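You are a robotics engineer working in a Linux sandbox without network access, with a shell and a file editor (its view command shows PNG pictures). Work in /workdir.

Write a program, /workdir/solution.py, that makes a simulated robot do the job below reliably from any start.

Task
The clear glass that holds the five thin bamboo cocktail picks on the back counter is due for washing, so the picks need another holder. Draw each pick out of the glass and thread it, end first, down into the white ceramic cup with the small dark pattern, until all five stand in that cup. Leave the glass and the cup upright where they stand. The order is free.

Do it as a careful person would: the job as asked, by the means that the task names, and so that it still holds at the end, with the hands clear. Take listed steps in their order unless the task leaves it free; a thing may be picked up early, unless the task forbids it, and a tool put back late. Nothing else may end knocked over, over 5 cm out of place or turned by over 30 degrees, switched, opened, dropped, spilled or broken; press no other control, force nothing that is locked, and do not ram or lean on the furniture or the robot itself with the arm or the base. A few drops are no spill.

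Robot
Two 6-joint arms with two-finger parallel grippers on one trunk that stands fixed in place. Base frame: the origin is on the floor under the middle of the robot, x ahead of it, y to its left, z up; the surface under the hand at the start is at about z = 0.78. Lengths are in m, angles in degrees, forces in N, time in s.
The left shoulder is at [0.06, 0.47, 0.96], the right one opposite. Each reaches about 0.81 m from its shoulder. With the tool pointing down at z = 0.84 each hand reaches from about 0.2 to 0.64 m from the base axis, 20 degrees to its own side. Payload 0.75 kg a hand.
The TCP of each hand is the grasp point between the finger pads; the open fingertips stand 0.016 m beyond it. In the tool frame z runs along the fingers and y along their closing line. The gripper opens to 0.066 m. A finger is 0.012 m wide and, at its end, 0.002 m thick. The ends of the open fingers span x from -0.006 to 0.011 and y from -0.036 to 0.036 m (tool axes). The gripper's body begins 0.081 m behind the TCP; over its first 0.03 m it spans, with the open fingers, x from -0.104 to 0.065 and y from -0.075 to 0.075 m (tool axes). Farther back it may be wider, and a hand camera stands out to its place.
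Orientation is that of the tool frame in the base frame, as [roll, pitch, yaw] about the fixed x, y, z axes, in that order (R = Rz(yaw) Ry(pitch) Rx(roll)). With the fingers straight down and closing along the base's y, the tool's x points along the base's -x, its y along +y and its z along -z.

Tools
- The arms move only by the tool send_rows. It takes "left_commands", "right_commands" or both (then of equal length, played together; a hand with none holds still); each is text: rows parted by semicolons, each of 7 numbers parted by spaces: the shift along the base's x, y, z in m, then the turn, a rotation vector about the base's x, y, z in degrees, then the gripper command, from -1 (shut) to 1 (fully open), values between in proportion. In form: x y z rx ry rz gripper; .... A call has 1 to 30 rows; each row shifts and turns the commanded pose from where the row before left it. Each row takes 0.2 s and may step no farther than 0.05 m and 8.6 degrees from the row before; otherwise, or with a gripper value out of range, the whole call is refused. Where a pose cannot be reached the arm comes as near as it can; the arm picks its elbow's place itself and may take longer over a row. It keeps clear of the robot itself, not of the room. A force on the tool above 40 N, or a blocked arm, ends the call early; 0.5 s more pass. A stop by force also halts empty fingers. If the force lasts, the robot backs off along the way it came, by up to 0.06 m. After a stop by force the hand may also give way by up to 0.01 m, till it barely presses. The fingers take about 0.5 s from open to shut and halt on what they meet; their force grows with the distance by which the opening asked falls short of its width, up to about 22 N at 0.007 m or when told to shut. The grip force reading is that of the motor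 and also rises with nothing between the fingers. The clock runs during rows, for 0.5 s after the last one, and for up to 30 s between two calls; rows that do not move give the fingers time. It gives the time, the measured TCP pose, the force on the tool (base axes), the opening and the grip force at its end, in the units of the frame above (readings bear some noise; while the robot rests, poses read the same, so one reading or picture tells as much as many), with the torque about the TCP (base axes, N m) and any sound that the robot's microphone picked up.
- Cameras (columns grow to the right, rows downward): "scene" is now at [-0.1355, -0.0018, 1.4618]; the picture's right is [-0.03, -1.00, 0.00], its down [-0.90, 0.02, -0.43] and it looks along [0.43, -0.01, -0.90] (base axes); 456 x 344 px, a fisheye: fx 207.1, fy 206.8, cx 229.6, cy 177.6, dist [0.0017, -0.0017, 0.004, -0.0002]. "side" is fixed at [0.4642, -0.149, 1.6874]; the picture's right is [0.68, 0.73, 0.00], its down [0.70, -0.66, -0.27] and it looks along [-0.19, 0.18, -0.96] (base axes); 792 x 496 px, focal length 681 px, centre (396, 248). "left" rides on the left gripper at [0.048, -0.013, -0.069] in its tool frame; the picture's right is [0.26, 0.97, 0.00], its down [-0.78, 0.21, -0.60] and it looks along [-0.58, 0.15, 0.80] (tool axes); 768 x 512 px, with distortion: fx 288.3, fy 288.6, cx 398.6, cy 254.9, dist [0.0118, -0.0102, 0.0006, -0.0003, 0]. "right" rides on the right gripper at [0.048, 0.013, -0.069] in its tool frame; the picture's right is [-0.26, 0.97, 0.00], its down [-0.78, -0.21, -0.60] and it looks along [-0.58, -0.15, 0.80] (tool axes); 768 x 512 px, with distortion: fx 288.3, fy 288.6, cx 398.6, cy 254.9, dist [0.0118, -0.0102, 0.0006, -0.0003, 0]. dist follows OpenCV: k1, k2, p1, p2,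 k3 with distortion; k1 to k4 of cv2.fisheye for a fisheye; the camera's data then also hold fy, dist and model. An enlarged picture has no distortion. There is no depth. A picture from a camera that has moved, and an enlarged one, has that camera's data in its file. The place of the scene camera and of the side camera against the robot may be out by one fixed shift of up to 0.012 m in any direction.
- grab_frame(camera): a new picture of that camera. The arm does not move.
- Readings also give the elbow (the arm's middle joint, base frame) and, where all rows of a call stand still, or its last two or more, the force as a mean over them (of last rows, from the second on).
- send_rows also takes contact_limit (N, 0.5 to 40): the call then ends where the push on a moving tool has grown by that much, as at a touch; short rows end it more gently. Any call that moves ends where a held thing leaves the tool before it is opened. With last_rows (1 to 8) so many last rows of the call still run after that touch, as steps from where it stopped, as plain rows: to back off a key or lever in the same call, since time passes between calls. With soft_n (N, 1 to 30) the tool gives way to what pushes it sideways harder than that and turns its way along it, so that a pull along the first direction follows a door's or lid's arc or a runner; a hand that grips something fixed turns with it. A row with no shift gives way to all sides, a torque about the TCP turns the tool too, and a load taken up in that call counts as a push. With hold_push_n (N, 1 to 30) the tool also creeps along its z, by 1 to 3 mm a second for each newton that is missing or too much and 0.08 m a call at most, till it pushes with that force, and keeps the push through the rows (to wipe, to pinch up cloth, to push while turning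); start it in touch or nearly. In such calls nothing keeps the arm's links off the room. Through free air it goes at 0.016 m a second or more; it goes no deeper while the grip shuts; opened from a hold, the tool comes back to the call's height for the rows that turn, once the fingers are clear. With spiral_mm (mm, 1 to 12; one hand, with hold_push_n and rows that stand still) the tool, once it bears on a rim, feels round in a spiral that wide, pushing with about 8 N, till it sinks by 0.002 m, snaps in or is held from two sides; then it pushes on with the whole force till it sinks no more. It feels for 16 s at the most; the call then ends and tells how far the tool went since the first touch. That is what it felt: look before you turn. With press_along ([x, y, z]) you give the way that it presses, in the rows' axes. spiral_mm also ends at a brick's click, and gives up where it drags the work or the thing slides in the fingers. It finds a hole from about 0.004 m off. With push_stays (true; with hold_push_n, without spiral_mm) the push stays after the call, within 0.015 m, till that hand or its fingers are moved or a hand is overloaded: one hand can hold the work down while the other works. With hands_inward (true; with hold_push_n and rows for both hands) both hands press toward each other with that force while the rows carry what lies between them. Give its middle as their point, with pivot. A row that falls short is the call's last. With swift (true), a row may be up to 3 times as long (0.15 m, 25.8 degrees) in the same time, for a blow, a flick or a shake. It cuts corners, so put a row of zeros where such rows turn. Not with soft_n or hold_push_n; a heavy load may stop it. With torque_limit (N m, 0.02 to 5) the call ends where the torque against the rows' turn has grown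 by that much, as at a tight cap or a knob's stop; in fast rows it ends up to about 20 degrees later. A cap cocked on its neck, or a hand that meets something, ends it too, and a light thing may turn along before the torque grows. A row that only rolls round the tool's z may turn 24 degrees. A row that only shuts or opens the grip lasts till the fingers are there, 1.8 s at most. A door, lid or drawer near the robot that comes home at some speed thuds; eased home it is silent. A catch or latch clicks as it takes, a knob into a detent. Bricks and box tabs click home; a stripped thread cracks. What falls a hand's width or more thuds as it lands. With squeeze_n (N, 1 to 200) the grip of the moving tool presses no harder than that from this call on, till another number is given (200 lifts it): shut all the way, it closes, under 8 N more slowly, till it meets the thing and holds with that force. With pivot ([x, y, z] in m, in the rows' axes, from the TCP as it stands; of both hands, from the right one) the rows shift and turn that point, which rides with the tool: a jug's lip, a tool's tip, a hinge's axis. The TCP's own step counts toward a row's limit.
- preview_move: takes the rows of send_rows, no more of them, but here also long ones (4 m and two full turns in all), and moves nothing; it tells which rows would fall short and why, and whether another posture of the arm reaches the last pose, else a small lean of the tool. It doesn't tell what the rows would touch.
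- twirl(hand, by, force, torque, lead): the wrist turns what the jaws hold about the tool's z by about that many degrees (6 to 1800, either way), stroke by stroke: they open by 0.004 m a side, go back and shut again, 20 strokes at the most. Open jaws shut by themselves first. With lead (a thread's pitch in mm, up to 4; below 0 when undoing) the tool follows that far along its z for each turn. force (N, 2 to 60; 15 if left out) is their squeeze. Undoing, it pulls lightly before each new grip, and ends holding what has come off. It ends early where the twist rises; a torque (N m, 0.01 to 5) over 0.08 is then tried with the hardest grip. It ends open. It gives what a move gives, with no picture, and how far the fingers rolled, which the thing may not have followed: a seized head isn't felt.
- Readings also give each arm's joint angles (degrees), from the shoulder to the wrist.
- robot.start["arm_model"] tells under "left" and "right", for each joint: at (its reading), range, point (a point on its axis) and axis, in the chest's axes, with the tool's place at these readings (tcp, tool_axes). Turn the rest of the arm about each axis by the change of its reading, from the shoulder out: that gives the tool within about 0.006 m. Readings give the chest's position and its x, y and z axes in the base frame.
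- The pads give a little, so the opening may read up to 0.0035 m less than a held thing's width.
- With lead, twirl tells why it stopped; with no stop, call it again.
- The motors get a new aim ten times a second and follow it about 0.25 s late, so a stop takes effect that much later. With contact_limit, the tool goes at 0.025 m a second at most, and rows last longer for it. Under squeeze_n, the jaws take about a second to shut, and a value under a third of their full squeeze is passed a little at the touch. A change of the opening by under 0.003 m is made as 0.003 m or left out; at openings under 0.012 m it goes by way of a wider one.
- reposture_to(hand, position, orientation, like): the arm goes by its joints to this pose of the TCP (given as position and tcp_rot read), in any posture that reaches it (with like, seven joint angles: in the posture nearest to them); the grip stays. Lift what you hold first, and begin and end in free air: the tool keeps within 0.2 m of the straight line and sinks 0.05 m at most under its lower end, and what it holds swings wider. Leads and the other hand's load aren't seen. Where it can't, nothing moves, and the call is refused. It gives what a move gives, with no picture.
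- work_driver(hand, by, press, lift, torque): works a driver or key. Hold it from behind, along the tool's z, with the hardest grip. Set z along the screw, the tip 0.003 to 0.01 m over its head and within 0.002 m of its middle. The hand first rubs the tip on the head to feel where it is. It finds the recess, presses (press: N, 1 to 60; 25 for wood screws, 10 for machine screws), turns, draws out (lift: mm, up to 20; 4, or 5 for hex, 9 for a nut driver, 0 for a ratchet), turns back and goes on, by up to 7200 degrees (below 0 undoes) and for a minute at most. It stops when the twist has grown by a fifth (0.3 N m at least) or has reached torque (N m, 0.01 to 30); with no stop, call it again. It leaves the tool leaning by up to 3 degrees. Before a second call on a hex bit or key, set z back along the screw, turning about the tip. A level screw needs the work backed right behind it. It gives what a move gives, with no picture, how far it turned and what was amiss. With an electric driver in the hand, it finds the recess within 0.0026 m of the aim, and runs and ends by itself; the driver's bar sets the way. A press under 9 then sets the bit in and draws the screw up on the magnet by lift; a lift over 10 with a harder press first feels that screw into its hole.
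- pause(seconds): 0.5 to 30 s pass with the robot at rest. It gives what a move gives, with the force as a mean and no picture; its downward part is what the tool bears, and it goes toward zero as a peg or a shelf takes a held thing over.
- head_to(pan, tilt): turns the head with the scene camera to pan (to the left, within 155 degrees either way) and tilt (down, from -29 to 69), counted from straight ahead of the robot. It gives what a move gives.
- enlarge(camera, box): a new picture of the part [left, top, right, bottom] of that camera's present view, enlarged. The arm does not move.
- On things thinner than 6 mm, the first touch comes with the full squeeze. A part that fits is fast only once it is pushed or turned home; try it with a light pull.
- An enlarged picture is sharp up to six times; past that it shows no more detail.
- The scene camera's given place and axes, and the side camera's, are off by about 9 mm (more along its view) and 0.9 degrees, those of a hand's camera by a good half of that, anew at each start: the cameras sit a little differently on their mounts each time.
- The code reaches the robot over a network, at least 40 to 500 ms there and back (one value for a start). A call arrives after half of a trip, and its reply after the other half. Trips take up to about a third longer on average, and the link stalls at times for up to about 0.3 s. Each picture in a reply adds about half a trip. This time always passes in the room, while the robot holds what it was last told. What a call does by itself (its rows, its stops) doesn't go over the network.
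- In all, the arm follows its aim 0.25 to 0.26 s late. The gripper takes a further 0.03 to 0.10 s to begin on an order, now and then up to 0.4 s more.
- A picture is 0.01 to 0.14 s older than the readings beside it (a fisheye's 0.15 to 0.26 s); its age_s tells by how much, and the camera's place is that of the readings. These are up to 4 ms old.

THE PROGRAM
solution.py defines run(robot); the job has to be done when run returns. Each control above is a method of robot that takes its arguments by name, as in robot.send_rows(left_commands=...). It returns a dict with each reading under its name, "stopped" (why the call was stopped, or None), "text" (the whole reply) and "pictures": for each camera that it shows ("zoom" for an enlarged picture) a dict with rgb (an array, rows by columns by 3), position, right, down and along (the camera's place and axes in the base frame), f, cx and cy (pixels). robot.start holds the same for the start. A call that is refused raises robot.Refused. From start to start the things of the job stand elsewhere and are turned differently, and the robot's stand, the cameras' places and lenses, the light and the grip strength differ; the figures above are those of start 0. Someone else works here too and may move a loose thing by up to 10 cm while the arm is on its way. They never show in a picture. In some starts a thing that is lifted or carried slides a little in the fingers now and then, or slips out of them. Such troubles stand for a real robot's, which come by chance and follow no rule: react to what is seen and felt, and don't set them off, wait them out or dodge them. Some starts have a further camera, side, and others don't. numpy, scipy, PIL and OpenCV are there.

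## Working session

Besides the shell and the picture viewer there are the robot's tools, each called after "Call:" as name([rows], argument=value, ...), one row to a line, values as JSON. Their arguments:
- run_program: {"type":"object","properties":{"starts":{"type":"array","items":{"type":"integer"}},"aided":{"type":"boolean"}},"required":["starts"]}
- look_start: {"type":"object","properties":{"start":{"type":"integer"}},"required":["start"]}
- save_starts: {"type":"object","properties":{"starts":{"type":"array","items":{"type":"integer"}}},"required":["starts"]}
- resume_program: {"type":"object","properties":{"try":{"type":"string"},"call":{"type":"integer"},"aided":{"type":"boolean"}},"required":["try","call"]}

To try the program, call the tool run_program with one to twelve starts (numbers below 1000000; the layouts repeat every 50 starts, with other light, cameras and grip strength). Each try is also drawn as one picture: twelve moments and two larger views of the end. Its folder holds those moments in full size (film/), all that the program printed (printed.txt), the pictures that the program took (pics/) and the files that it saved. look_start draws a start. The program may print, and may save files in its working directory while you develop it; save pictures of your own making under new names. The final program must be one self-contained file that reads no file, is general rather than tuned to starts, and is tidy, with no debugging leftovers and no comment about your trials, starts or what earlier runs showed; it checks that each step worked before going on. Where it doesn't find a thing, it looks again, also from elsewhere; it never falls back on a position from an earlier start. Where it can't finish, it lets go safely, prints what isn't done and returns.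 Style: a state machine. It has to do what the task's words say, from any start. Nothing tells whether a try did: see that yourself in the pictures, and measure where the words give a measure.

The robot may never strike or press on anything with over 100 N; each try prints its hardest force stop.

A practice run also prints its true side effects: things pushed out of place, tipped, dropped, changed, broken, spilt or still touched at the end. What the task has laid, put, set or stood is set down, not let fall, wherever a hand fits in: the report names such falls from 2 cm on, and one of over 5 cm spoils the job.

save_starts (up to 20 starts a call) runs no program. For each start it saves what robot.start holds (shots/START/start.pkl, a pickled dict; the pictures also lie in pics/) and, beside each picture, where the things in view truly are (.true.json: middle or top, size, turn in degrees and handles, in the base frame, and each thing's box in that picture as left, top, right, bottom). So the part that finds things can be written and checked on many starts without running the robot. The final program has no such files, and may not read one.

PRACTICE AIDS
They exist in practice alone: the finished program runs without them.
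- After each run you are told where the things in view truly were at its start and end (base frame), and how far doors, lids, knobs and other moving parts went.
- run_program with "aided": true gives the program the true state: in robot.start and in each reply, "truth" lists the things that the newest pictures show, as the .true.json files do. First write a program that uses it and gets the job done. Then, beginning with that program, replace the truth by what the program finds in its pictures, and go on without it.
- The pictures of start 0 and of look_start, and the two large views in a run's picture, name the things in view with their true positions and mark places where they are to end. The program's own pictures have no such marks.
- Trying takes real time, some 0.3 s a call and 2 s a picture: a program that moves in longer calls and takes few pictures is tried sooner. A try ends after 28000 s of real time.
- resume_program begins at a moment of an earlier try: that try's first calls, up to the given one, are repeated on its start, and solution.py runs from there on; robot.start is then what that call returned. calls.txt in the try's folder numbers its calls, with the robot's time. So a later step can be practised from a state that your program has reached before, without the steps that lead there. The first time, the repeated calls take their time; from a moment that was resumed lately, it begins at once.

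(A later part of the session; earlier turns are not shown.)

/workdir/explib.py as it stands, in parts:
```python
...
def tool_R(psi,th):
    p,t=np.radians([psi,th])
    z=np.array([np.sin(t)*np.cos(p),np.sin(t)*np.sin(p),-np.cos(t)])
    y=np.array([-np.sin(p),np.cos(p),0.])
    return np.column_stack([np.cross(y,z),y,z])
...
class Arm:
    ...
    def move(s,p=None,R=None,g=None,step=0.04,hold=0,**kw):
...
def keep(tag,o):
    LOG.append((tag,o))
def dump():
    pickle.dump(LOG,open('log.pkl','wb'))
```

```bash
cd /workdir; head -8 runs/004_start0/printed.txt; paste <(grep moved runs/004_start0/printed.txt | cut -c1-70) <(grep moved runs/004_start1/printed.txt| cut -c1-70)
```

```text
right t 2.1 cmd [ 0.36 -0.2   1.03] err mm [-0.2  0.4 -7.2] rot [-0.6  1.7 -0.1] F [11.6, 12.3, 4.8] w 0.0228 0.1 None []
right t 3.5 cmd [ 0.4  -0.1   0.99] err mm [-6.8 -4.9 -0.7] rot [ 0.2  0.8 -0. ] F [-11.3, -12.5, -4.0] w 0.0228 0.0 None []
right t 4.4 cmd [ 0.4  -0.1   0.99] err mm [-5.8 -3.6 -1.2] rot [ 0.2  0.8 -0. ] F [-10.7, -13.6, -4.3] w 0.0228 0.1 None []
right t 5.4 cmd [ 0.4  -0.1   0.99] err mm [-5.6 -3.3 -0.9] rot [ 0.3  0.8 -0. ] F [-10.1, -10.9, -2.4] w 0.0228 0.2 None []
right t 6.4 cmd [ 0.4  -0.1   0.99] err mm [-5.5 -3.1 -0.7] rot [0.3 0.8 0.1] F [-9.0, -10.8, -2.4] w 0.0228 0.0 None []
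pause [-5.  -2.4 -0.1]
right t 11.1 cmd [ 0.402  -0.0978  0.99  ] err mm [-4.8 -2.3 -0.5] rot [0.5 0.6 0.1] F [-12.3, -13.7, -4.9] w 0.0228 0.1 None []
    u 3 moved [ 3.2 -0.1 -0.4] err [-4.9  2.  -0.5] [47.3, 14.4, 0.0, 87.3, 1.2, 56.3, -1.2]
    u 3 moved [ 3.2 -0.1 -0.4] err [-4.9  2.  -0.5] [47.3, 14.4, 0.0, 	    u 3 moved [ 2.1  0.1 -0.4] err [-5.7 -1.8 -0.4] [46.6, 14.5, 0.0, 
    u 3 moved [ 2.9  0.1 -0.6] err [-5.   2.1 -1.1] [47.3, 14.9, 0.0, 	    u 3 moved [ 2.8  0.1 -0.8] err [-5.9 -1.7 -1.2] [46.7, 15.0, 0.0, 
    u 3 moved [ 3.6 -0.8 -0.8] err [-4.4  1.3 -1.9] [47.2, 15.6, 0.0, 	    u 3 moved [3.1 0.6 0.5] err [-5.9 -1.1 -0.7] [46.8, 15.6, 0.0, 85.
    u 3 moved [ 3.  -0.1  0.3] err [-4.4  1.2 -1.6] [47.2, 16.2, 0.0, 	    u 3 moved [ 2.8  0.3 -0.6] err [-6.  -0.8 -1.3] [46.8, 16.1, 0.0, 
    u -3 moved [ 0.1 -0.6 -0.1] err [-1.2  0.7 -1.7] [47.1, 16.3, 0.0,	    u -3 moved [0.2 0.2 0.1] err [-2.8 -0.6 -1.2] [46.8, 16.1, 0.0, 84
    u -3 moved [-2.3 -0.2 -3.2] err [-0.6  0.4 -4.9] [47.1, 16.3, 0.0,	    u -3 moved [-1.6  0.  -2.8] err [-1.4 -0.6 -4. ] [46.8, 16.1, 0.0,
    u -3 moved [-2.6  0.2 -4.4] err [-0.2  0.6 -9.3] [47.1, 16.2, 0.0,	    u -3 moved [-3.5  0.6 -5.4] err [-1.9  0.  -9.4] [46.9, 16.1, 0.0,
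    u -3 moved [-2.8  0.1 -5.2] err [ -0.    0.8 -14.5] [47.1, 16.2, 0	    u -3 moved [-2.2  0.2 -4. ] err [ -1.1   0.2 -13.4] [46.9, 16.1, 0
    u -3 moved [-3.3 -0.1 -0.4] err [ -0.3   0.7 -14.9] [47.1, 15.7, 0	    u -3 moved [-3.4  0.  -0.8] err [ -1.5   0.2 -14.2] [46.9, 15.6, 0
    u -3 moved [-3.  -0.3  0.6] err [ -0.3   0.4 -14.3] [47.1, 15.1, 0	    u -3 moved [-2.8 -0.1 -0.4] err [ -1.3   0.2 -14.6] [46.9, 15.1, 0
    u -3 moved [-3.5  0.   0.3] err [ -0.8   0.4 -14. ] [47.1, 14.4, 0	    u -3 moved [-3.3 -0.1  1.7] err [ -1.5   0.1 -12.9] [46.9, 14.3, 0
    u -3 moved [-2.8  0.1  0. ] err [ -0.6   0.6 -14. ] [47.1, 13.9, 0	    u -3 moved [-3.5  0.3  0.5] err [ -2.    0.3 -12.4] [46.9, 13.7, 0
    u 3 moved [-0.1 -0.1  0.5] err [ -3.7   0.5 -13.5] [47.1, 13.8, 0.	    u 3 moved [-0.1  0.1  0.1] err [ -5.1   0.4 -12.3] [46.9, 13.6, 0.
    u 3 moved [ 2.5 -0.2  3.5] err [ -4.3   0.3 -10. ] [47.1, 13.8, 0.	    u 3 moved [2.3 0.  3.3] err [-5.8  0.4 -9. ] [46.9, 13.6, 0.0, 89.
    u 3 moved [ 3.1 -0.2  5.2] err [-4.1  0.2 -4.8] [47.1, 13.8, 0.0, 	    u 3 moved [2.5 0.  3.9] err [-6.3  0.4 -5.1] [46.9, 13.6, 0.0, 89.
    u 3 moved [2.8 0.2 4.3] err [-4.4  0.4 -0.5] [47.1, 13.9, 0.0, 88.	    u 3 moved [ 2.3 -0.1  3.6] err [-7.   0.3 -1.5] [46.9, 13.7, 0.0, 
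    w 3 moved [0.2 1.4 0.3] err [-4.2 -1.2 -0.2] [47.2, 14.0, 0.0, 87.	    w 3 moved [ 0.6  1.9 -0.2] err [-6.4 -0.8 -1.7] [47.2, 13.8, 0.0, 
    w 3 moved [ 0.3  3.2 -0.4] err [-3.8 -1.  -0.6] [47.7, 14.0, 0.0, 	    w 3 moved [0.5 2.5 1. ] err [-5.9 -1.4 -0.7] [47.5, 13.9, 0.0, 88.
    w 3 moved [ 0.2  2.9 -0.4] err [-3.6 -1.1 -1. ] [48.0, 14.1, 0.0, 	    w 3 moved [0.4 3.2 0.1] err [-5.5 -1.2 -0.6] [48.0, 13.9, 0.0, 88.
    w 3 moved [0.  3.5 0.2] err [-3.6 -0.6 -0.8] [48.5, 14.1, 0.0, 87.	    w 3 moved [0.  3.1 0.2] err [-5.5 -1.1 -0.4] [48.4, 13.9, 0.0, 88.
    w -3 moved [ 0.2 -0.2  0.1] err [-3.4  2.2 -0.7] [48.5, 14.1, 0.0,	    w -3 moved [ 0.3 -0.9  0. ] err [-5.2  1.  -0.4] [48.3, 13.9, 0.0,
    w -3 moved [-0.1 -3.7  0.2] err [-3.4  1.5 -0.5] [48.1, 14.1, 0.0,	    w -3 moved [ 0.3 -3.1  0. ] err [-5.   0.8 -0.4] [47.9, 14.0, 0.0,
    w -3 moved [ 0.3 -3.1 -0.1] err [-3.1  1.5 -0.6] [47.6, 14.1, 0.0,	    w -3 moved [ 0.2 -3.1  0.3] err [-4.8  0.8 -0.1] [47.5, 14.0, 0.0,
    w -3 moved [-0.2 -3.1 -0.1] err [-3.3  1.4 -0.7] [47.2, 14.2, 0.0,	    w -3 moved [ 0.5 -3.6  0.2] err [-4.2  0.2  0.1] [47.0, 14.0, 0.0,
    w -3 moved [-0.  -3.   0.2] err [-3.3  1.4 -0.5] [46.8, 14.2, 0.0,	    w -3 moved [-0.2 -2.6  0.1] err [-4.4  0.6  0.2] [46.6, 14.0, 0.0,
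    w -3 moved [ 0.2 -3.4  0.1] err [-3.   1.  -0.4] [46.4, 14.2, 0.0,	    w -3 moved [ 0.1 -1.6 -0.1] err [-4.4  2.1  0.1] [46.4, 14.0, 0.0,
    w -3 moved [-0.  -2.8 -0.1] err [-3.   1.2 -0.5] [46.0, 14.2, 0.0,	    w -3 moved [ 0.  -3.9  0.1] err [-4.4  1.2  0.2] [45.9, 14.1, 0.0,
    w -3 moved [ 0.  -3.2  0.4] err [-3.   1.  -0.1] [45.6, 14.2, 0.0,	    w -3 moved [ 0.1 -2.5  0.2] err [-4.3  1.7  0.4] [45.5, 14.1, 0.0,
    w 3 moved [0.1 0.5 0.1] err [-2.9 -1.5  0. ] [45.6, 14.2, 0.0, 87.	    w 3 moved [ 0.1  1.1 -0.3] err [-4.2 -0.3  0.1] [45.6, 14.1, 0.0, 
    w 3 moved [0.4 2.7 0. ] err [-2.5 -1.9  0. ] [45.9, 14.2, 0.0, 87.	    w 3 moved [0.1 2.8 0.2] err [-4.  -0.4  0.3] [46.0, 14.1, 0.0, 87.
    w 3 moved [-0.   4.  -0.2] err [-2.5 -0.8 -0.2] [46.5, 14.2, 0.0, 	    w 3 moved [0.1 2.9 0. ] err [-3.9 -0.5  0.3] [46.4, 14.1, 0.0, 87.
    w 3 moved [0.2 2.6 0.2] err [-2.3 -1.2  0. ] [46.8, 14.3, 0.0, 87.	    w 3 moved [-0.1  2.8 -0.3] err [-4.  -0.8  0. ] [46.8, 14.1, 0.0, 
    z 3 moved [-0.7  0.8  0. ] err [-3.  -0.4 -3. ] [46.9, 14.3, 0.0, 	    z 3 moved [-0.6  0.2 -0.4] err [-4.6 -0.5 -3.4] [46.8, 14.1, 0.0, 
    z 3 moved [-0.7  0.3  0.5] err [-3.7 -0.1 -5.5] [47.0, 14.3, 0.0, 	    z 3 moved [-0.9  0.4  0.8] err [-5.5 -0.1 -5.6] [46.8, 14.2, 0.0, 
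    z 3 moved [ 0.7 -0.   2.9] err [-3.  -0.1 -5.6] [47.0, 14.3, 0.0, 	    z 3 moved [0.6 0.  3. ] err [-4.9 -0.1 -5.6] [46.8, 14.2, 0.0, 86.
    z 3 moved [0.1 0.1 2.2] err [-2.9 -0.1 -6.4] [47.0, 14.3, 0.0, 86.	    z 3 moved [ 0.3 -0.2  2. ] err [-4.6 -0.3 -6.6] [46.9, 14.2, 0.0, 
    z -3 moved [0.4 0.1 0.5] err [-2.5  0.1 -2.9] [47.0, 14.3, 0.0, 86	    z -3 moved [0.2 0.1 0.2] err [-4.4 -0.2 -3.4] [46.9, 14.2, 0.0, 86
    z -3 moved [ 1.6 -0.1  0.6] err [-0.9 -0.   0.7] [47.0, 14.3, 0.0,	    z -3 moved [1.4 0.1 0.5] err [-3.  -0.1  0.1] [46.9, 14.2, 0.0, 86
    z -3 moved [ 0.2  0.1 -1.8] err [-0.7  0.   1.9] [47.0, 14.3, 0.0,	    z -3 moved [ 0.9  0.  -0.5] err [-2.1 -0.1  2.6] [46.9, 14.2, 0.0,
    z -3 moved [ 0.1  0.1 -2.3] err [-0.6  0.2  2.6] [47.0, 14.3, 0.0,	    z -3 moved [-0.4  0.  -2.6] err [-2.5 -0.1  3. ] [46.9, 14.2, 0.0,
    z -3 moved [ 0.1 -0.  -1.7] err [-0.4  0.2  3.9] [47.0, 14.3, 0.0,	    z -3 moved [-0.1 -0.1 -2.2] err [-2.6 -0.2  3.8] [46.9, 14.2, 0.0,
    z -3 moved [-0.1  0.1 -2.8] err [-0.6  0.3  4.1] [47.0, 14.4, 0.0,	    z -3 moved [ 0.3  0.1 -2. ] err [-2.3 -0.1  4.8] [46.9, 14.2, 0.0,
    z -3 moved [ 0.   0.1 -3.4] err [-0.5  0.5  3.7] [47.0, 14.6, 0.0,	    z -3 moved [-0.4 -0.1 -2.9] err [-2.7 -0.1  4.9] [46.9, 14.3, 0.0,
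    z -3 moved [-0.6 -0.1 -2.5] err [-1.1  0.3  4.2] [47.0, 14.6, 0.0,	    z -3 moved [-0.4 -0.2 -2.8] err [-3.1 -0.3  5.1] [46.9, 14.3, 0.0,
    z 3 moved [ 0.   0.  -1.2] err [-1.1  0.3  0. ] [47.0, 14.7, 0.0, 	    z 3 moved [-0.6  0.2 -0.8] err [-3.7 -0.1  1.3] [46.9, 14.3, 0.0, 
    z 3 moved [-1.5 -0.1 -0.4] err [-2.6  0.2 -3.4] [47.0, 14.7, 0.0, 	    z 3 moved [-1.3  0.1 -0.4] err [-5.   0.1 -2.1] [46.9, 14.4, 0.0, 
    z 3 moved [-1.2 -0.  -0.2] err [-3.8  0.2 -6.6] [47.0, 14.7, 0.0, 	    z 3 moved [-0.8  0.1 -0.3] err [-5.8  0.2 -5.4] [46.9, 14.4, 0.0, 
    z 3 moved [0.2 0.1 2.1] err [-3.6  0.3 -7.5] [47.0, 14.7, 0.0, 88.	    z 3 moved [-0.5  0.1  1.6] err [-6.3  0.3 -6.8] [46.9, 14.4, 0.0, 
```

```bash
cd /workdir; cat > exp3.py <<'E'
def run(robot):
    rng=np.random.default_rng(int(robot.start['head pan, tilt'][1]*10))
    keep('start',{k:v for k,v in robot.start.items() if k!='pictures'})
    arms={h:Arm(robot,h) for h in('left','right')}
    for h,sg in(('left',1),('right',-1)):
        arms[h].move([0.3,0.4*sg,1.1])
    for h,sg in(('left',1),('right',-1)):
        A=arms[h]
        for k in range(22):
            az=np.radians(-sg*rng.uniform(40,65));d=rng.uniform(0.42,0.62)
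            p=np.array([0.06+d*np.cos(az),0.47*sg+d*np.sin(az),rng.uniform(0.98,1.04)])
            R=tool_R(np.degrees(az)+rng.uniform(-20,20),rng.uniform(15,30)+(d>0.56)*12)
            q0=A.o[h+'_joint angles'];cp,cR=A.cp,A.cR
            o=A.move(p,R,step=0.03,hold=1)
            keep('m',dict(h=h,q0=q0,q=o[h+'_joint angles'],p0=cp,R0=cR,cp=p,cR=R,p=A.p,R=A.R))
        A.move([0.3,0.4*sg,1.1],tool_R(0,0))
    dump()
E
cat explib.py exp3.py > solution.py
```

```text
(no output)
```

Call:
run_program(starts=[0,1,7,8])

```text
start 0: the program ran to its end; ended at 95 s after 48 calls; force stops 0; side effects: none; picture: runs/005_start0/film.png
truly, at the start (base frame, m): bamboo pick middle [0.449, -0.09, 0.858], turned 116.0 degrees; patterned cup middle [0.447, -0.005, 0.832], turned 76.0 degrees; bamboo pick middle [0.471, -0.09, 0.858], turned 65.0 degrees; bamboo pick middle [0.485, -0.107, 0.858], turned 13.0 degrees; bamboo pick middle [0.48, -0.129, 0.858], turned -38.0 degrees; bamboo pick middle [0.46, -0.139, 0.858], turned -90.0 degrees; garnish jar middle [0.46, -0.318, 0.842], turned 60.0 degrees; water glass middle [0.46, -0.113, 0.833], turned -90.0 degrees; garnish jar middle [0.47, -0.445, 0.837], turned 80.0 degrees; syrup squeeze bottle middle [0.6, -0.382, 0.897], turned -90.0 degrees; garnish jar middle [0.48, -0.524, 0.835], turned -90.0 degrees; chopping board middle [0.47, 0.32, 0.786], turned -89.0 degrees
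truly, at the end (base frame, m): bamboo pick middle [0.449, -0.09, 0.858], turned 116.0 degrees; patterned cup middle [0.447, -0.005, 0.832], turned 76.0 degrees; bamboo pick middle [0.471, -0.09, 0.858], turned 65.0 degrees; bamboo pick middle [0.485, -0.107, 0.858], turned 13.0 degrees; bamboo pick middle [0.48, -0.129, 0.858], turned -38.0 degrees; bamboo pick middle [0.46, -0.139, 0.858], turned -90.0 degrees; garnish jar middle [0.46, -0.318, 0.842], turned 60.0 degrees; garnish jar middle [0.47, -0.445, 0.837], turned 80.0 degrees; rolled towel middle [0.46, 0.4, 0.814], turned -76.0 degrees; garnish jar middle [0.48, -0.524, 0.835], turned -90.0 degrees; chopping board middle [0.47, 0.32, 0.786], turned -89.0 degrees; syrup squeeze bottle middle [0.6, -0.382, 0.897], turned -90.0 degrees; garnish jar middle [0.472, -0.616, 0.83], turned 120.0 degrees; water glass middle [0.46, -0.113, 0.833], turned -90.0 degrees; garnish jar middle [0.66, -0.524, 0.88], turned 160.0 degrees
.1] F [9.9, 17.7, 1.9] w 0.0659 0.1 None []
right t 60.2 cmd [ 0.4056 -0.1494  1.022 ] err mm [ -2.    0.4 -15.2] rot [-0.8  2.   0.6] F [0.5, 0.5, -7.7] w 0.0659 0.1 None []
right t 61.7 cmd [ 0.4465 -0.0857  0.9902] err mm [-3.5 -3.2 -1. ] rot [0.1 0.7 0.4] F [-12.8, -14.1, -3.4] w 0.0659 0.1 None []
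right t 63.3 cmd [ 0.3831 -0.0294  0.9895] err mm [-0.1 -2.9 -1.5] rot [0.2 0.3 0.3] F [-12.1, -17.8, -5.9] w 0.0659 0.0 None []
right t 65.0 cmd [ 0.3898 -0.0818  1.0057] err mm [  1.3   3.4 -16.1] rot [-0.6  1.7  0.3] F [14.0, 16.0, 1.7] w 0.0659 0.1 None []
right t 66.8 cmd [ 0.3973 -0.0269  1.0142] err mm [-3.  -2.3 -2.5] rot [-0.1  0.6  0.6] F [-11.4, -15.6, -4.8] w 0.0659 0.0 None []
right t 68.1 cmd [ 0.3751 -0.0237  0.9843] err mm [  1.8   0.7 -12.1] rot [-0.7  1.2 -0. ] F [9.4, 14.3, 3.0] w 0.0659 0.0 None []
right t 69.9 cmd [ 0.463  -0.0716  0.9851] err mm [-3.   1.  -1.2] rot [0.3 0.6 0.2] F [-16.2, -14.0, -4.7] w 0.0659 0.1 None []
right t 71.8 cmd [ 0.3832 -0.1776  0.9913] err mm [ 2.6  3.9 -9.5] rot [-0.   1.4  0.7] F [14.0, 12.4, 1.1] w 0.0659 0.0 None []
right t 74.0 cmd [ 0.4038 -0.0076  1.0052] err mm [-0.6 -3.8 -3.2] rot [-0.5  1.3  0.1] F [-12.9, -15.6, -2.5] w 0.0659 0.0 None []
right t 75.3 cmd [ 0.3773 -0.0229  0.9962] err mm [  2.5   1.4 -18.3] rot [-0.8  1.9 -0.1] F [14.6, 16.9, 0.5] w 0.0659 0.2 None []
right t 77.0 cmd [0.306  0.0507 1.0354] err mm [  0.8  -0.9 -25.5] rot [-2.5  2.   0.6] F [2.9, 4.5, -5.3] w 0.0659 0.0 None []
right t 79.0 cmd [ 0.3752 -0.0409  1.0014] err mm [ -1.8   1.8 -11.6] rot [-0.6  0.9  0.3] F [-0.7, -1.0, -3.3] w 0.0659 0.0 None []
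right t 80.8 cmd [ 0.4693 -0.0688  0.9835] err mm [-4.6  0.  -3.2] rot [-0.2  0.8  0.7] F [-13.7, -15.3, -2.3] w 0.0659 0.1 None []
right t 82.9 cmd [0.3902 0.0417 1.0109] err mm [ 0.2 -2.1 -2.2] rot [0.3 0.9 0.1] F [-16.0, -22.9, -9.1] w 0.0659 0.0 None []
right t 85.2 cmd [ 0.4085 -0.1501  1.0171] err mm [  1.1   2.4 -10.2] rot [-0.7  2.   0.4] F [14.8, 12.7, 3.4] w 0.0659 0.1 None []
right t 87.2 cmd [ 0.4135 -0.0339  0.9867] err mm [-3.  -2.9 -1.1] rot [0.  1.  0.3] F [-15.3, -14.4, -3.9] w 0.0659 0.1 None []
right t 89.3 cmd [ 0.278  -0.0976  1.0154] err mm [ 3.3  3.1 -8.2] rot [-0.3  1.3  0.1] F [10.8, 13.4, 1.2] w 0.0659 0.0 None []
right t 91.5 cmd [0.3864 0.032  1.0111] err mm [-0.2 -2.2 -0.8] rot [0.2 0.8 0.3] F [-12.2, -20.4, -7.9] w 0.0659 0.0 None []
right t 94.7 cmd [ 0.3 -0.4  1.1] err mm [ 3.5  2.2 -1.2] rot [0.4 0.5 0.3] F [9.9, 2.3, 2.5] w 0.0659 0.0 None []

start 1: the program ran to its end; ended at 103 s after 48 calls; force stops 0; side effects: none; picture: runs/005_start1/film.png
truly, at the start (base frame, m): bamboo pick middle [0.449, -0.04, 0.858], turned 116.0 degrees; patterned cup middle [0.406, 0.036, 0.832], turned -89.0 degrees; bamboo pick middle [0.471, -0.04, 0.858], turned 65.0 degrees; bamboo pick middle [0.485, -0.057, 0.858], turned 13.0 degrees; bamboo pick middle [0.48, -0.079, 0.858], turned -38.0 degrees; bamboo pick middle [0.46, -0.089, 0.858], turned -90.0 degrees; garnish jar middle [0.46, -0.268, 0.842], turned 60.0 degrees; water glass middle [0.46, -0.063, 0.833], turned -90.0 degrees; garnish jar middle [0.47, -0.395, 0.837], turned 80.0 degrees; syrup squeeze bottle middle [0.6, -0.332, 0.897], turned -90.0 degrees
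truly, at the end (base frame, m): bamboo pick middle [0.449, -0.04, 0.858], turned 116.0 degrees; patterned cup middle [0.406, 0.036, 0.832], turned -89.0 degrees; bamboo pick middle [0.471, -0.04, 0.858], turned 65.0 degrees; bamboo pick middle [0.485, -0.057, 0.858], turned 13.0 degrees; bamboo pick middle [0.48, -0.079, 0.858], turned -38.0 degrees; bamboo pick middle [0.46, -0.089, 0.858], turned -90.0 degrees; garnish jar middle [0.47, -0.395, 0.837], turned 80.0 degrees; garnish jar middle [0.48, -0.474, 0.835], turned -90.0 degrees; garnish jar middle [0.46, -0.268, 0.842], turned 60.0 degrees; rolled towel middle [0.46, 0.45, 0.814], turned -76.0 degrees; garnish jar middle [0.472, -0.566, 0.83], turned 120.0 degrees; chopping board middle [0.47, 0.37, 0.786], turned -89.0 degrees; syrup squeeze bottle middle [0.6, -0.332, 0.897], turned -90.0 degrees; garnish jar middle [0.46, -0.684, 0.822], turned 140.0 degrees; garnish jar middle [0.66, -0.474, 0.88], turned 160.0 degrees
.6 -2.7 -2.7] rot [0.1 0.7 0.9] F [-11.8, -13.4, -4.1] w 0.066 0.0 None []
right t 67.4 cmd [ 0.3215 -0.0095  1.0178] err mm [  1.4  -1.4 -16.7] rot [-1.3  1.9  0. ] F [6.4, 10.0, -3.4] w 0.066 0.2 None []
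right t 69.3 cmd [ 0.3718 -0.0032  0.9806] err mm [-0.2 -1.2  1. ] rot [0.4 0.6 0.7] F [3.8, 4.5, 5.9] w 0.066 0.1 None []
right t 71.7 cmd [ 0.4326 -0.1365  1.0369] err mm [ -3.9   0.2 -19.5] rot [-1.1  1.9  0.8] F [-1.2, -0.4, -9.1] w 0.066 0.0 None []
right t 74.0 cmd [ 0.3703 -0.0057  0.9944] err mm [-2.6 -4.6 -1.3] rot [-0.2  0.9  0. ] F [-10.0, -17.2, -4.0] w 0.066 0.1 None []
right t 75.9 cmd [ 0.4146 -0.0773  1.0298] err mm [ -0.8  -0.1 -21.1] rot [-1.3  2.4  0.2] F [-2.1, 0.2, -9.2] w 0.066 0.0 None []
right t 77.2 cmd [ 0.4276 -0.0797  1.0219] err mm [-4.  -1.5 -1.2] rot [0.4 0.7 0.6] F [-15.2, -15.2, -8.1] w 0.066 0.0 None []
right t 79.0 cmd [ 0.422  -0.0817  1.0371] err mm [  0.9   1.  -18. ] rot [-0.7  1.7  0.5] F [9.6, 9.2, -1.3] w 0.066 0.1 None []
right t 80.8 cmd [ 0.5031 -0.0734  1.0094] err mm [-2.8 -0.   2. ] rot [0.5 0.2 0.7] F [2.9, 3.7, 7.5] w 0.066 0.1 None []
right t 83.3 cmd [ 0.3195 -0.091   0.9862] err mm [-0.6 -0.8 -9.5] rot [-0.5  1.5  0.2] F [10.9, 13.4, -0.8] w 0.066 0.0 None []
right t 85.2 cmd [ 0.4042 -0.1505  1.0138] err mm [-5.4 -4.2 -1.1] rot [0.5 0.9 0.6] F [-13.7, -10.4, -5.1] w 0.066 0.1 None []
right t 87.1 cmd [ 0.3491 -0.0845  1.0056] err mm [-2.2 -4.4 -0.8] rot [ 0.4  1.  -0.1] F [-10.6, -12.1, -5.0] w 0.066 0.1 None []
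right t 88.7 cmd [ 0.3005 -0.0453  1.0217] err mm [ -0.1  -0.4 -13.1] rot [-1.1  1.8  0.5] F [10.0, 15.6, 3.0] w 0.066 0.1 None []
right t 90.5 cmd [ 0.2778 -0.0833  0.9904] err mm [-1.2  0.5 -6.1] rot [-0.4  1.5  0.5] F [7.8, 13.8, 1.2] w 0.066 0.1 None []
right t 92.4 cmd [0.2909 0.0067 1.0179] err mm [-3.1 -3.  -1.6] rot [0.2 0.7 0.6] F [-8.5, -20.0, -7.5] w 0.066 0.1 None []
right t 94.2 cmd [0.3589 0.0231 1.0154] err mm [-2.5 -0.3  3.9] rot [0.5 0.6 0.3] F [1.1, 3.5, 6.7] w 0.066 0.1 None []
right t 96.2 cmd [ 0.2738 -0.0388  1.0296] err mm [  1.9   1.9 -11.6] rot [-0.8  1.6  0. ] F [9.7, 16.4, 3.0] w 0.066 0.0 None []
right t 98.5 cmd [ 0.3296 -0.1404  0.9904] err mm [-1.8  0.6 -6.6] rot [-0.5  1.4  0.8] F [10.8, 12.5, 3.1] w 0.066 0.0 None []
right t 100.0 cmd [ 0.3047 -0.1258  1.0391] err mm [-2.1 -1.8 -8.4] rot [-0.8  1.2  0.4] F [-1.0, -3.1, -9.0] w 0.066 0.0 None []
right t 102.5 cmd [ 0.3 -0.4  1.1] err mm [-1.8  2.  -3.4] rot [0.2 0.7 0.4] F [-0.5, -0.1, -8.9] w 0.066 0.1 None []

start 7: the program ran to its end; ended at 87 s after 48 calls; force stops 0; side effects: none; picture: runs/005_start7/film.png
truly, at the start (base frame, m): bamboo pick middle [0.449, -0.09, 0.858], turned 116.0 degrees; patterned cup middle [0.482, -0.001, 0.832], turned 86.0 degrees; bamboo pick middle [0.471, -0.09, 0.858], turned 65.0 degrees; bamboo pick middle [0.485, -0.107, 0.858], turned 13.0 degrees; bamboo pick middle [0.48, -0.129, 0.858], turned -38.0 degrees; bamboo pick middle [0.46, -0.139, 0.858], turned -90.0 degrees; garnish jar middle [0.46, -0.318, 0.842], turned 60.0 degrees; water glass middle [0.46, -0.113, 0.833], turned -90.0 degrees; garnish jar middle [0.47, -0.445, 0.837], turned 80.0 degrees; syrup squeeze bottle middle [0.6, -0.382, 0.897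], turned -90.0 degrees; garnish jar middle [0.48, -0.524, 0.835], turned -90.0 degrees; chopping board middle [0.47, 0.32, 0.786], turned -89.0 degrees; garnish jar middle [0.66, -0.524, 0.88], turned 160.0 degrees; garnish jar middle [0.472, -0.616, 0.83], turned 120.0 degrees
truly, at the end (base frame, m): bamboo pick middle [0.449, -0.09, 0.858], turned 116.0 degrees; patterned cup middle [0.482, -0.001, 0.832], turned 86.0 degrees; bamboo pick middle [0.471, -0.09, 0.858], turned 65.0 degrees; bamboo pick middle [0.485, -0.107, 0.858], turned 13.0 degrees; bamboo pick middle [0.48, -0.129, 0.858], turned -38.0 degrees; bamboo pick middle [0.46, -0.139, 0.858], turned -90.0 degrees; garnish jar middle [0.46, -0.318, 0.842], turned 60.0 degrees; garnish jar middle [0.47, -0.445, 0.837], turned 80.0 degrees; rolled towel middle [0.46, 0.4, 0.814], turned -76.0 degrees; garnish jar middle [0.48, -0.524, 0.835], turned -90.0 degrees; chopping board middle [0.47, 0.32, 0.786], turned -89.0 degrees; syrup squeeze bottle middle [0.6, -0.382, 0.897], turned -90.0 degrees; garnish jar middle [0.472, -0.616, 0.83], turned 120.0 degrees; water glass middle [0.46, -0.113, 0.833], turned -90.0 degrees; garnish jar middle [0.66, -0.524, 0.88], turned 160.0 degrees
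.  -10.6] rot [-0.3  1.1  0.3] F [-8.1, -6.7, -6.7] w 0.066 0.1 None []
right t 55.6 cmd [0.3312 0.0286 1.0282] err mm [ 0.1 -4.8 -6.4] rot [-0.6  1.1  0.4] F [-2.7, -5.2, -0.8] w 0.066 0.0 None []
right t 57.4 cmd [ 0.3188 -0.0626  1.0391] err mm [  0.4   2.  -11.3] rot [-0.6  1.   0.2] F [10.2, 15.1, 2.8] w 0.066 0.0 None []
right t 59.7 cmd [ 0.5241 -0.0663  1.0217] err mm [-5.7 -1.  -4.5] rot [-0.   0.5  0.6] F [-15.6, -15.3, -6.0] w 0.066 0.1 None []
right t 62.0 cmd [ 0.3173 -0.0367  1.0184] err mm [  3.1   1.1 -17. ] rot [-1.1  1.6  0.3] F [9.5, 15.0, 2.3] w 0.066 0.1 None []
right t 63.4 cmd [ 0.3221 -0.1062  1.0338] err mm [ 0.4  2.7 -8.8] rot [-0.7  1.4  0.3] F [9.2, 12.7, 2.1] w 0.066 0.0 None []
right t 65.2 cmd [ 0.3788 -0.085   1.0312] err mm [-3.  -2.6 -0.1] rot [0.2 0.2 0.4] F [-9.2, -13.3, -5.6] w 0.066 0.1 None []
right t 66.9 cmd [ 0.3751 -0.1815  0.9921] err mm [ 1.4 -2.  -4.2] rot [-0.2  1.8  0.2] F [11.8, 10.8, 2.0] w 0.066 0.1 None []
right t 68.3 cmd [ 0.3376 -0.1189  0.9877] err mm [-1.7 -4.5  0.8] rot [0.4 0.4 0.2] F [-6.8, -10.7, -4.0] w 0.066 0.0 None []
right t 70.1 cmd [ 0.3022 -0.0058  1.038 ] err mm [-0.7 -2.9 -3.1] rot [0.  0.4 0.2] F [-8.2, -18.0, -6.7] w 0.066 0.0 None []
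right t 72.6 cmd [ 0.4983 -0.0936  1.0133] err mm [-2.5  0.   0.5] rot [0.2 0.2 0.7] F [-4.5, -3.7, 2.6] w 0.066 0.2 None []
right t 74.2 cmd [ 0.4005 -0.1459  1.0313] err mm [  3.2   3.  -12. ] rot [-0.5  1.3  0.2] F [13.0, 11.7, 1.9] w 0.066 0.1 None []
right t 75.8 cmd [ 0.315  -0.0986  0.9889] err mm [ 0.6  1.3 -9.6] rot [-0.9  1.5  0.3] F [10.2, 14.0, 1.8] w 0.066 0.0 None []
right t 77.0 cmd [ 0.276  -0.0602  0.9934] err mm [-2.9 -2.1 -3. ] rot [-0.4  1.   0.1] F [-5.3, -10.3, -3.1] w 0.066 0.2 None []
right t 78.6 cmd [ 0.3848 -0.0183  1.0147] err mm [-2.8 -1.8 -1.1] rot [-0.2  1.   0.4] F [-7.6, -8.7, -1.9] w 0.066 0.0 None []
right t 80.2 cmd [ 0.4133 -0.1291  1.0293] err mm [  1.4   2.9 -12.1] rot [-0.4  1.5  0.4] F [13.3, 13.2, 1.4] w 0.066 0.1 None []
right t 81.6 cmd [ 0.3998 -0.0651  1.0188] err mm [-1.4 -3.   1.4] rot [0.2 0.8 0.4] F [-6.9, -9.6, -1.9] w 0.066 0.0 None []
right t 83.1 cmd [ 0.4702 -0.0434  1.0107] err mm [-3.2 -5.5 -3.1] rot [-0.1  0.5  0.6] F [-10.8, -14.4, -3.4] w 0.066 0.1 None []
right t 84.9 cmd [ 0.3439 -0.114   1.0325] err mm [ 2.3 -2.5 -9.7] rot [-0.5  1.   0.2] F [10.9, 11.9, 1.1] w 0.066 0.0 None []
right t 87.1 cmd [ 0.3 -0.4  1.1] err mm [ 1.9  1.7 -4.2] rot [0.3 0.8 0.3] F [1.0, 0.6, -6.7] w 0.066 0.1 None []

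start 8: the program ran to its end; ended at 86 s after 48 calls; force stops 0; side effects: none; picture: runs/005_start8/film.png
truly, at the start (base frame, m): bamboo pick middle [0.399, -0.09, 0.858], turned 116.0 degrees; patterned cup middle [0.331, -0.013, 0.832], turned -14.0 degrees; bamboo pick middle [0.421, -0.09, 0.858], turned 65.0 degrees; bamboo pick middle [0.435, -0.107, 0.858], turned 13.0 degrees; bamboo pick middle [0.43, -0.129, 0.858], turned -38.0 degrees; bamboo pick middle [0.41, -0.139, 0.858], turned -90.0 degrees; garnish jar middle [0.41, -0.318, 0.842], turned 60.0 degrees; water glass middle [0.41, -0.113, 0.833], turned -90.0 degrees; garnish jar middle [0.42, -0.445, 0.837], turned 80.0 degrees; syrup squeeze bottle middle [0.55, -0.382, 0.897], turned -90.0 degrees; garnish jar middle [0.43, -0.524, 0.835], turned -90.0 degrees; chopping board middle [0.42, 0.32, 0.786], turned -89.0 degrees; garnish jar middle [0.61, -0.524, 0.88], turned 160.0 degrees
truly, at the end (base frame, m): bamboo pick middle [0.399, -0.09, 0.858], turned 116.0 degrees; patterned cup middle [0.331, -0.013, 0.832], turned -14.0 degrees; bamboo pick middle [0.421, -0.09, 0.858], turned 65.0 degrees; bamboo pick middle [0.435, -0.107, 0.858], turned 13.0 degrees; bamboo pick middle [0.43, -0.129, 0.858], turned -38.0 degrees; bamboo pick middle [0.41, -0.139, 0.858], turned -90.0 degrees; garnish jar middle [0.41, -0.318, 0.842], turned 60.0 degrees; garnish jar middle [0.42, -0.445, 0.837], turned 80.0 degrees; rolled towel middle [0.41, 0.4, 0.814], turned -76.0 degrees; garnish jar middle [0.43, -0.524, 0.835], turned -90.0 degrees; syrup squeeze bottle middle [0.55, -0.382, 0.897], turned -90.0 degrees; chopping board middle [0.42, 0.32, 0.786],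 turned -89.0 degrees; garnish jar middle [0.422, -0.616, 0.83], turned 120.0 degrees; garnish jar middle [0.61, -0.524, 0.88], turned 160.0 degrees; water glass middle [0.41, -0.113, 0.833], turned -90.0 degrees; rocks glass middle [0.64, 0.385, 0.824], turned -90.0 degrees
[-6.8, -12.7, -0.3] w 0.0659 0.1 None []
right t 56.6 cmd [ 0.5194 -0.0659  0.9944] err mm [-6.8 -1.2 -3.1] rot [0.1 0.4 0.7] F [-16.5, -14.4, -4.9] w 0.0659 0.0 None []
right t 58.8 cmd [0.3796 0.0587 1.0112] err mm [-2.  -3.4 -2.2] rot [0.2 0.8 0.2] F [-12.0, -19.9, -6.3] w 0.0659 0.1 None []
right t 60.2 cmd [0.4368 0.0113 1.0313] err mm [ -3.    3.1 -24.1] rot [-1.5  1.7  1. ] F [9.3, 12.2, -1.9] w 0.0659 0.1 None []
right t 62.0 cmd [ 0.3358 -0.0842  0.9948] err mm [  0.4  -0.2 -14.7] rot [-0.7  1.6 -0.2] F [11.0, 14.6, 0.1] w 0.0659 0.1 None []
right t 63.4 cmd [ 0.3599 -0.1619  1.0158] err mm [ -1.9   0.5 -10.2] rot [-0.6  1.6  0.3] F [11.4, 12.7, 1.6] w 0.0659 0.1 None []
right t 64.6 cmd [ 0.378  -0.1092  1.0318] err mm [-2.8 -2.8  1.4] rot [0.4 0.5 0.5] F [-10.5, -10.5, -5.9] w 0.0659 0.0 None []
right t 65.8 cmd [ 0.3382 -0.1205  1.0277] err mm [  0.5  -1.5 -10.8] rot [-0.9  1.7  0.5] F [11.7, 11.7, 3.5] w 0.0659 0.0 None []
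right t 67.9 cmd [ 0.5039 -0.0419  0.9849] err mm [-5.3 -1.3 -2.5] rot [0.1 0.5 1. ] F [-14.8, -15.3, -4.1] w 0.0659 0.0 None []
right t 69.7 cmd [ 0.3587 -0.054   0.9905] err mm [  0.   -0.6 -15.8] rot [-0.9  0.8  0.2] F [10.2, 14.7, -0.9] w 0.0659 0.0 None []
right t 71.3 cmd [0.4264 0.0219 1.004 ] err mm [-5.1 -1.  -0.7] rot [0.1 0.2 0.7] F [-6.3, -9.5, 1.0] w 0.0659 0.0 None []
right t 72.7 cmd [ 0.4321 -0.0638  0.9959] err mm [ -2.5   2.3 -17.8] rot [-0.8  1.5  0.4] F [10.5, 11.9, -1.2] w 0.0659 0.1 None []
right t 73.8 cmd [ 0.4181 -0.0239  1.0259] err mm [  2.   -0.8 -20.5] rot [-1.6  2.   0.5] F [10.4, 10.8, 0.0] w 0.0659 0.1 None []
right t 75.2 cmd [ 0.4849 -0.0654  0.9917] err mm [-3.5  0.2 -3.1] rot [0.5 0.6 0.8] F [-14.5, -12.6, -4.3] w 0.0659 0.0 None []
right t 77.0 cmd [0.3975 0.0119 1.0256] err mm [ -0.1  -1.2 -14.9] rot [-1.   0.9  0.6] F [-1.6, -6.2, -6.5] w 0.0659 0.1 None []
right t 78.8 cmd [ 0.2878 -0.0649  1.0112] err mm [ -0.2  -0.5 -10. ] rot [-0.9  1.  -0. ] F [9.0, 13.9, 0.4] w 0.0659 0.0 None []
right t 80.5 cmd [ 0.4126 -0.0378  1.0007] err mm [-4.1 -1.9 -0.2] rot [0.1 0.3 0.7] F [-10.6, -13.6, -4.0] w 0.0659 0.1 None []
right t 81.9 cmd [ 0.3747 -0.093   1.0139] err mm [ -0.3   2.8 -13.1] rot [-1.   1.5  0.4] F [11.3, 14.0, -0.2] w 0.0659 0.0 None []
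right t 83.5 cmd [ 0.3819 -0.1846  0.9894] err mm [-0.3  0.9 -8.2] rot [-0.   1.7  0.3] F [11.5, 9.2, -0.6] w 0.0659 0.1 None []
right t 85.7 cmd [ 0.3 -0.4  1.1] err mm [ 1.2  3.5 -3.9] rot [-0.   1.   0.6] F [3.1, 1.5, -7.7] w 0.0659 0.1 None []
```

```bash
cd /workdir; cat > kin.py <<'E'
import numpy as np
from scipy.spatial.transform import Rotation as Rot
class Kin:
    USED=[0,1,3,4,5,6]
    def __init__(s,m,chest):
        s.at=np.radians(m['at'])[s.USED]; s.pt=np.array(m['point'])[s.USED]+chest
        a=np.array(m['axis'])[s.USED]; s.ax=a/np.linalg.norm(a,axis=1)[:,None]
        s.p0=np.array(m['tcp'])+chest; s.R0=Rot.from_matrix(np.array(m['tool_axes']).T).as_matrix()
    def fk(s,q):
        R=np.eye(3);t=np.zeros(3);A=[];P=[]
        for j in range(6):
            A.append(R@s.ax[j]);P.append(R@s.pt[j]+t)
            Q=Rot.from_rotvec(s.ax[j]*(q[j]-s.at[j])).as_matrix()
            t=R@(s.pt[j]-Q@s.pt[j])+t;R=R@Q
        p=R@s.p0+t;A=np.array(A);P=np.array(P)
        return p,R@s.R0,np.vstack([np.cross(A,p-P).T,A.T]),A,P
    def ik(s,p,R,q):
        q=q.copy()
        for _ in range(30):
            a,B,J,_,_=s.fk(q); e=np.r_[p-a,Rot.from_matrix(R@B.T).as_rotvec()]
            if np.abs(e).max()<1e-6:break
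            q+=np.linalg.solve(J.T@J+1e-6*np.eye(6),J.T@e)
        return q
E
python3 - <<'E'
import pickle,numpy as np
from kin import *
np.set_printoptions(precision=2,suppress=True,linewidth=200)
for st in (0,1,7,8):
    L=pickle.load(open(f'runs/005_start{st}/log.pkl','rb'))
    S=L[0][1]
    for h in('left','right'):
        K=Kin(S['arm_model'][h],np.array(S['chest position']))
        D=[];SG=[];FE=[];Q=[]
        for tag,m in L[1:]:
            if m['h']!=h: continue
            q=np.radians(m['q'])[K.USED]; p,R,J,A,P=K.fk(q); FE.append((p-m['p'])*1000)
            qm=K.ik(m['p'],m['R'],q); qc=K.ik(m['cp'],m['cR'],q)
            rv=Rot.from_matrix(m['cR']@m['R0'].T).as_rotvec()
            qb=K.ik(m['cp']+(m['p0']-m['cp'])*0.3,Rot.from_rotvec(-rv*0.3).as_matrix()@m['cR'],q)
            mv=np.degrees(qc-qb)
            D.append(np.degrees(qm-qc));SG.append(np.where(abs(mv)>1.0,np.sign(mv),np.nan));Q.append(np.degrees(q))
        D=np.array(D);SG=np.array(SG)
        up=np.array([np.median(D[SG[:,j]==1,j]) for j in range(6)]);dn=np.array([np.median(D[SG[:,j]==-1,j]) for j in range(6)])
        sd=np.array([np.std(np.r_[D[SG[:,j]==1,j]-up[j],D[SG[:,j]==-1,j]-dn[j]]) for j in range(6)])
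        print(st,h,'play',(dn-up)/2,'sag',(dn+up)/2,'sd',sd,'fk err',np.abs(FE).max(0))
E
```

```text
0 left play [0.06 0.91 0.3  0.12 0.56 0.18] sag [-0.57  0.34 -0.    1.66  0.98 -1.33] sd [0.16 0.4  0.58 0.33 0.63 0.39] fk err [0.65 0.59 0.9 ]
0 right play [0.17 1.08 0.59 0.06 0.09 0.17] sag [-0.22  0.81  0.07  1.03  0.07 -0.83] sd [0.15 0.22 0.28 0.24 0.39 0.27] fk err [0.47 0.54 0.66]
1 left play [0.08 1.02 0.63 0.2  0.07 0.28] sag [-0.45  0.16  0.64  1.31  0.24 -1.17] sd [0.13 0.35 0.52 0.24 0.59 0.33] fk err [0.52 0.32 0.5 ]
1 right play [0.17 1.06 0.6  0.07 0.08 0.34] sag [-0.39  0.36  0.68  1.29  0.19 -1.06] sd [0.16 0.28 0.33 0.38 0.36 0.44] fk err [0.45 0.44 0.81]
7 left play [0.18 1.12 0.53 0.02 0.28 0.09] sag [-0.58  0.17  0.29  1.88  0.48 -1.45] sd [0.15 0.4  0.68 0.31 0.71 0.41] fk err [0.49 0.52 0.85]
7 right play [ 0.17  0.97  0.81 -0.14  0.35 -0.05] sag [-0.32  0.52  0.36  1.02 -0.02 -1.  ] sd [0.27 0.42 0.64 0.25 0.58 0.38] fk err [0.63 0.4  0.64]
8 left play [0.14 0.9  0.59 0.11 0.38 0.27] sag [-0.52  0.18 -0.22  1.6   1.24 -1.28] sd [0.14 0.23 0.47 0.27 0.67 0.33] fk err [0.97 0.46 0.87]
8 right play [0.14 1.07 0.48 0.02 0.28 0.27] sag [-0.17  0.3   0.77  0.76 -0.41 -0.75] sd [0.19 0.33 0.55 0.32 0.41 0.28] fk err [0.65 0.6  0.77]
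```

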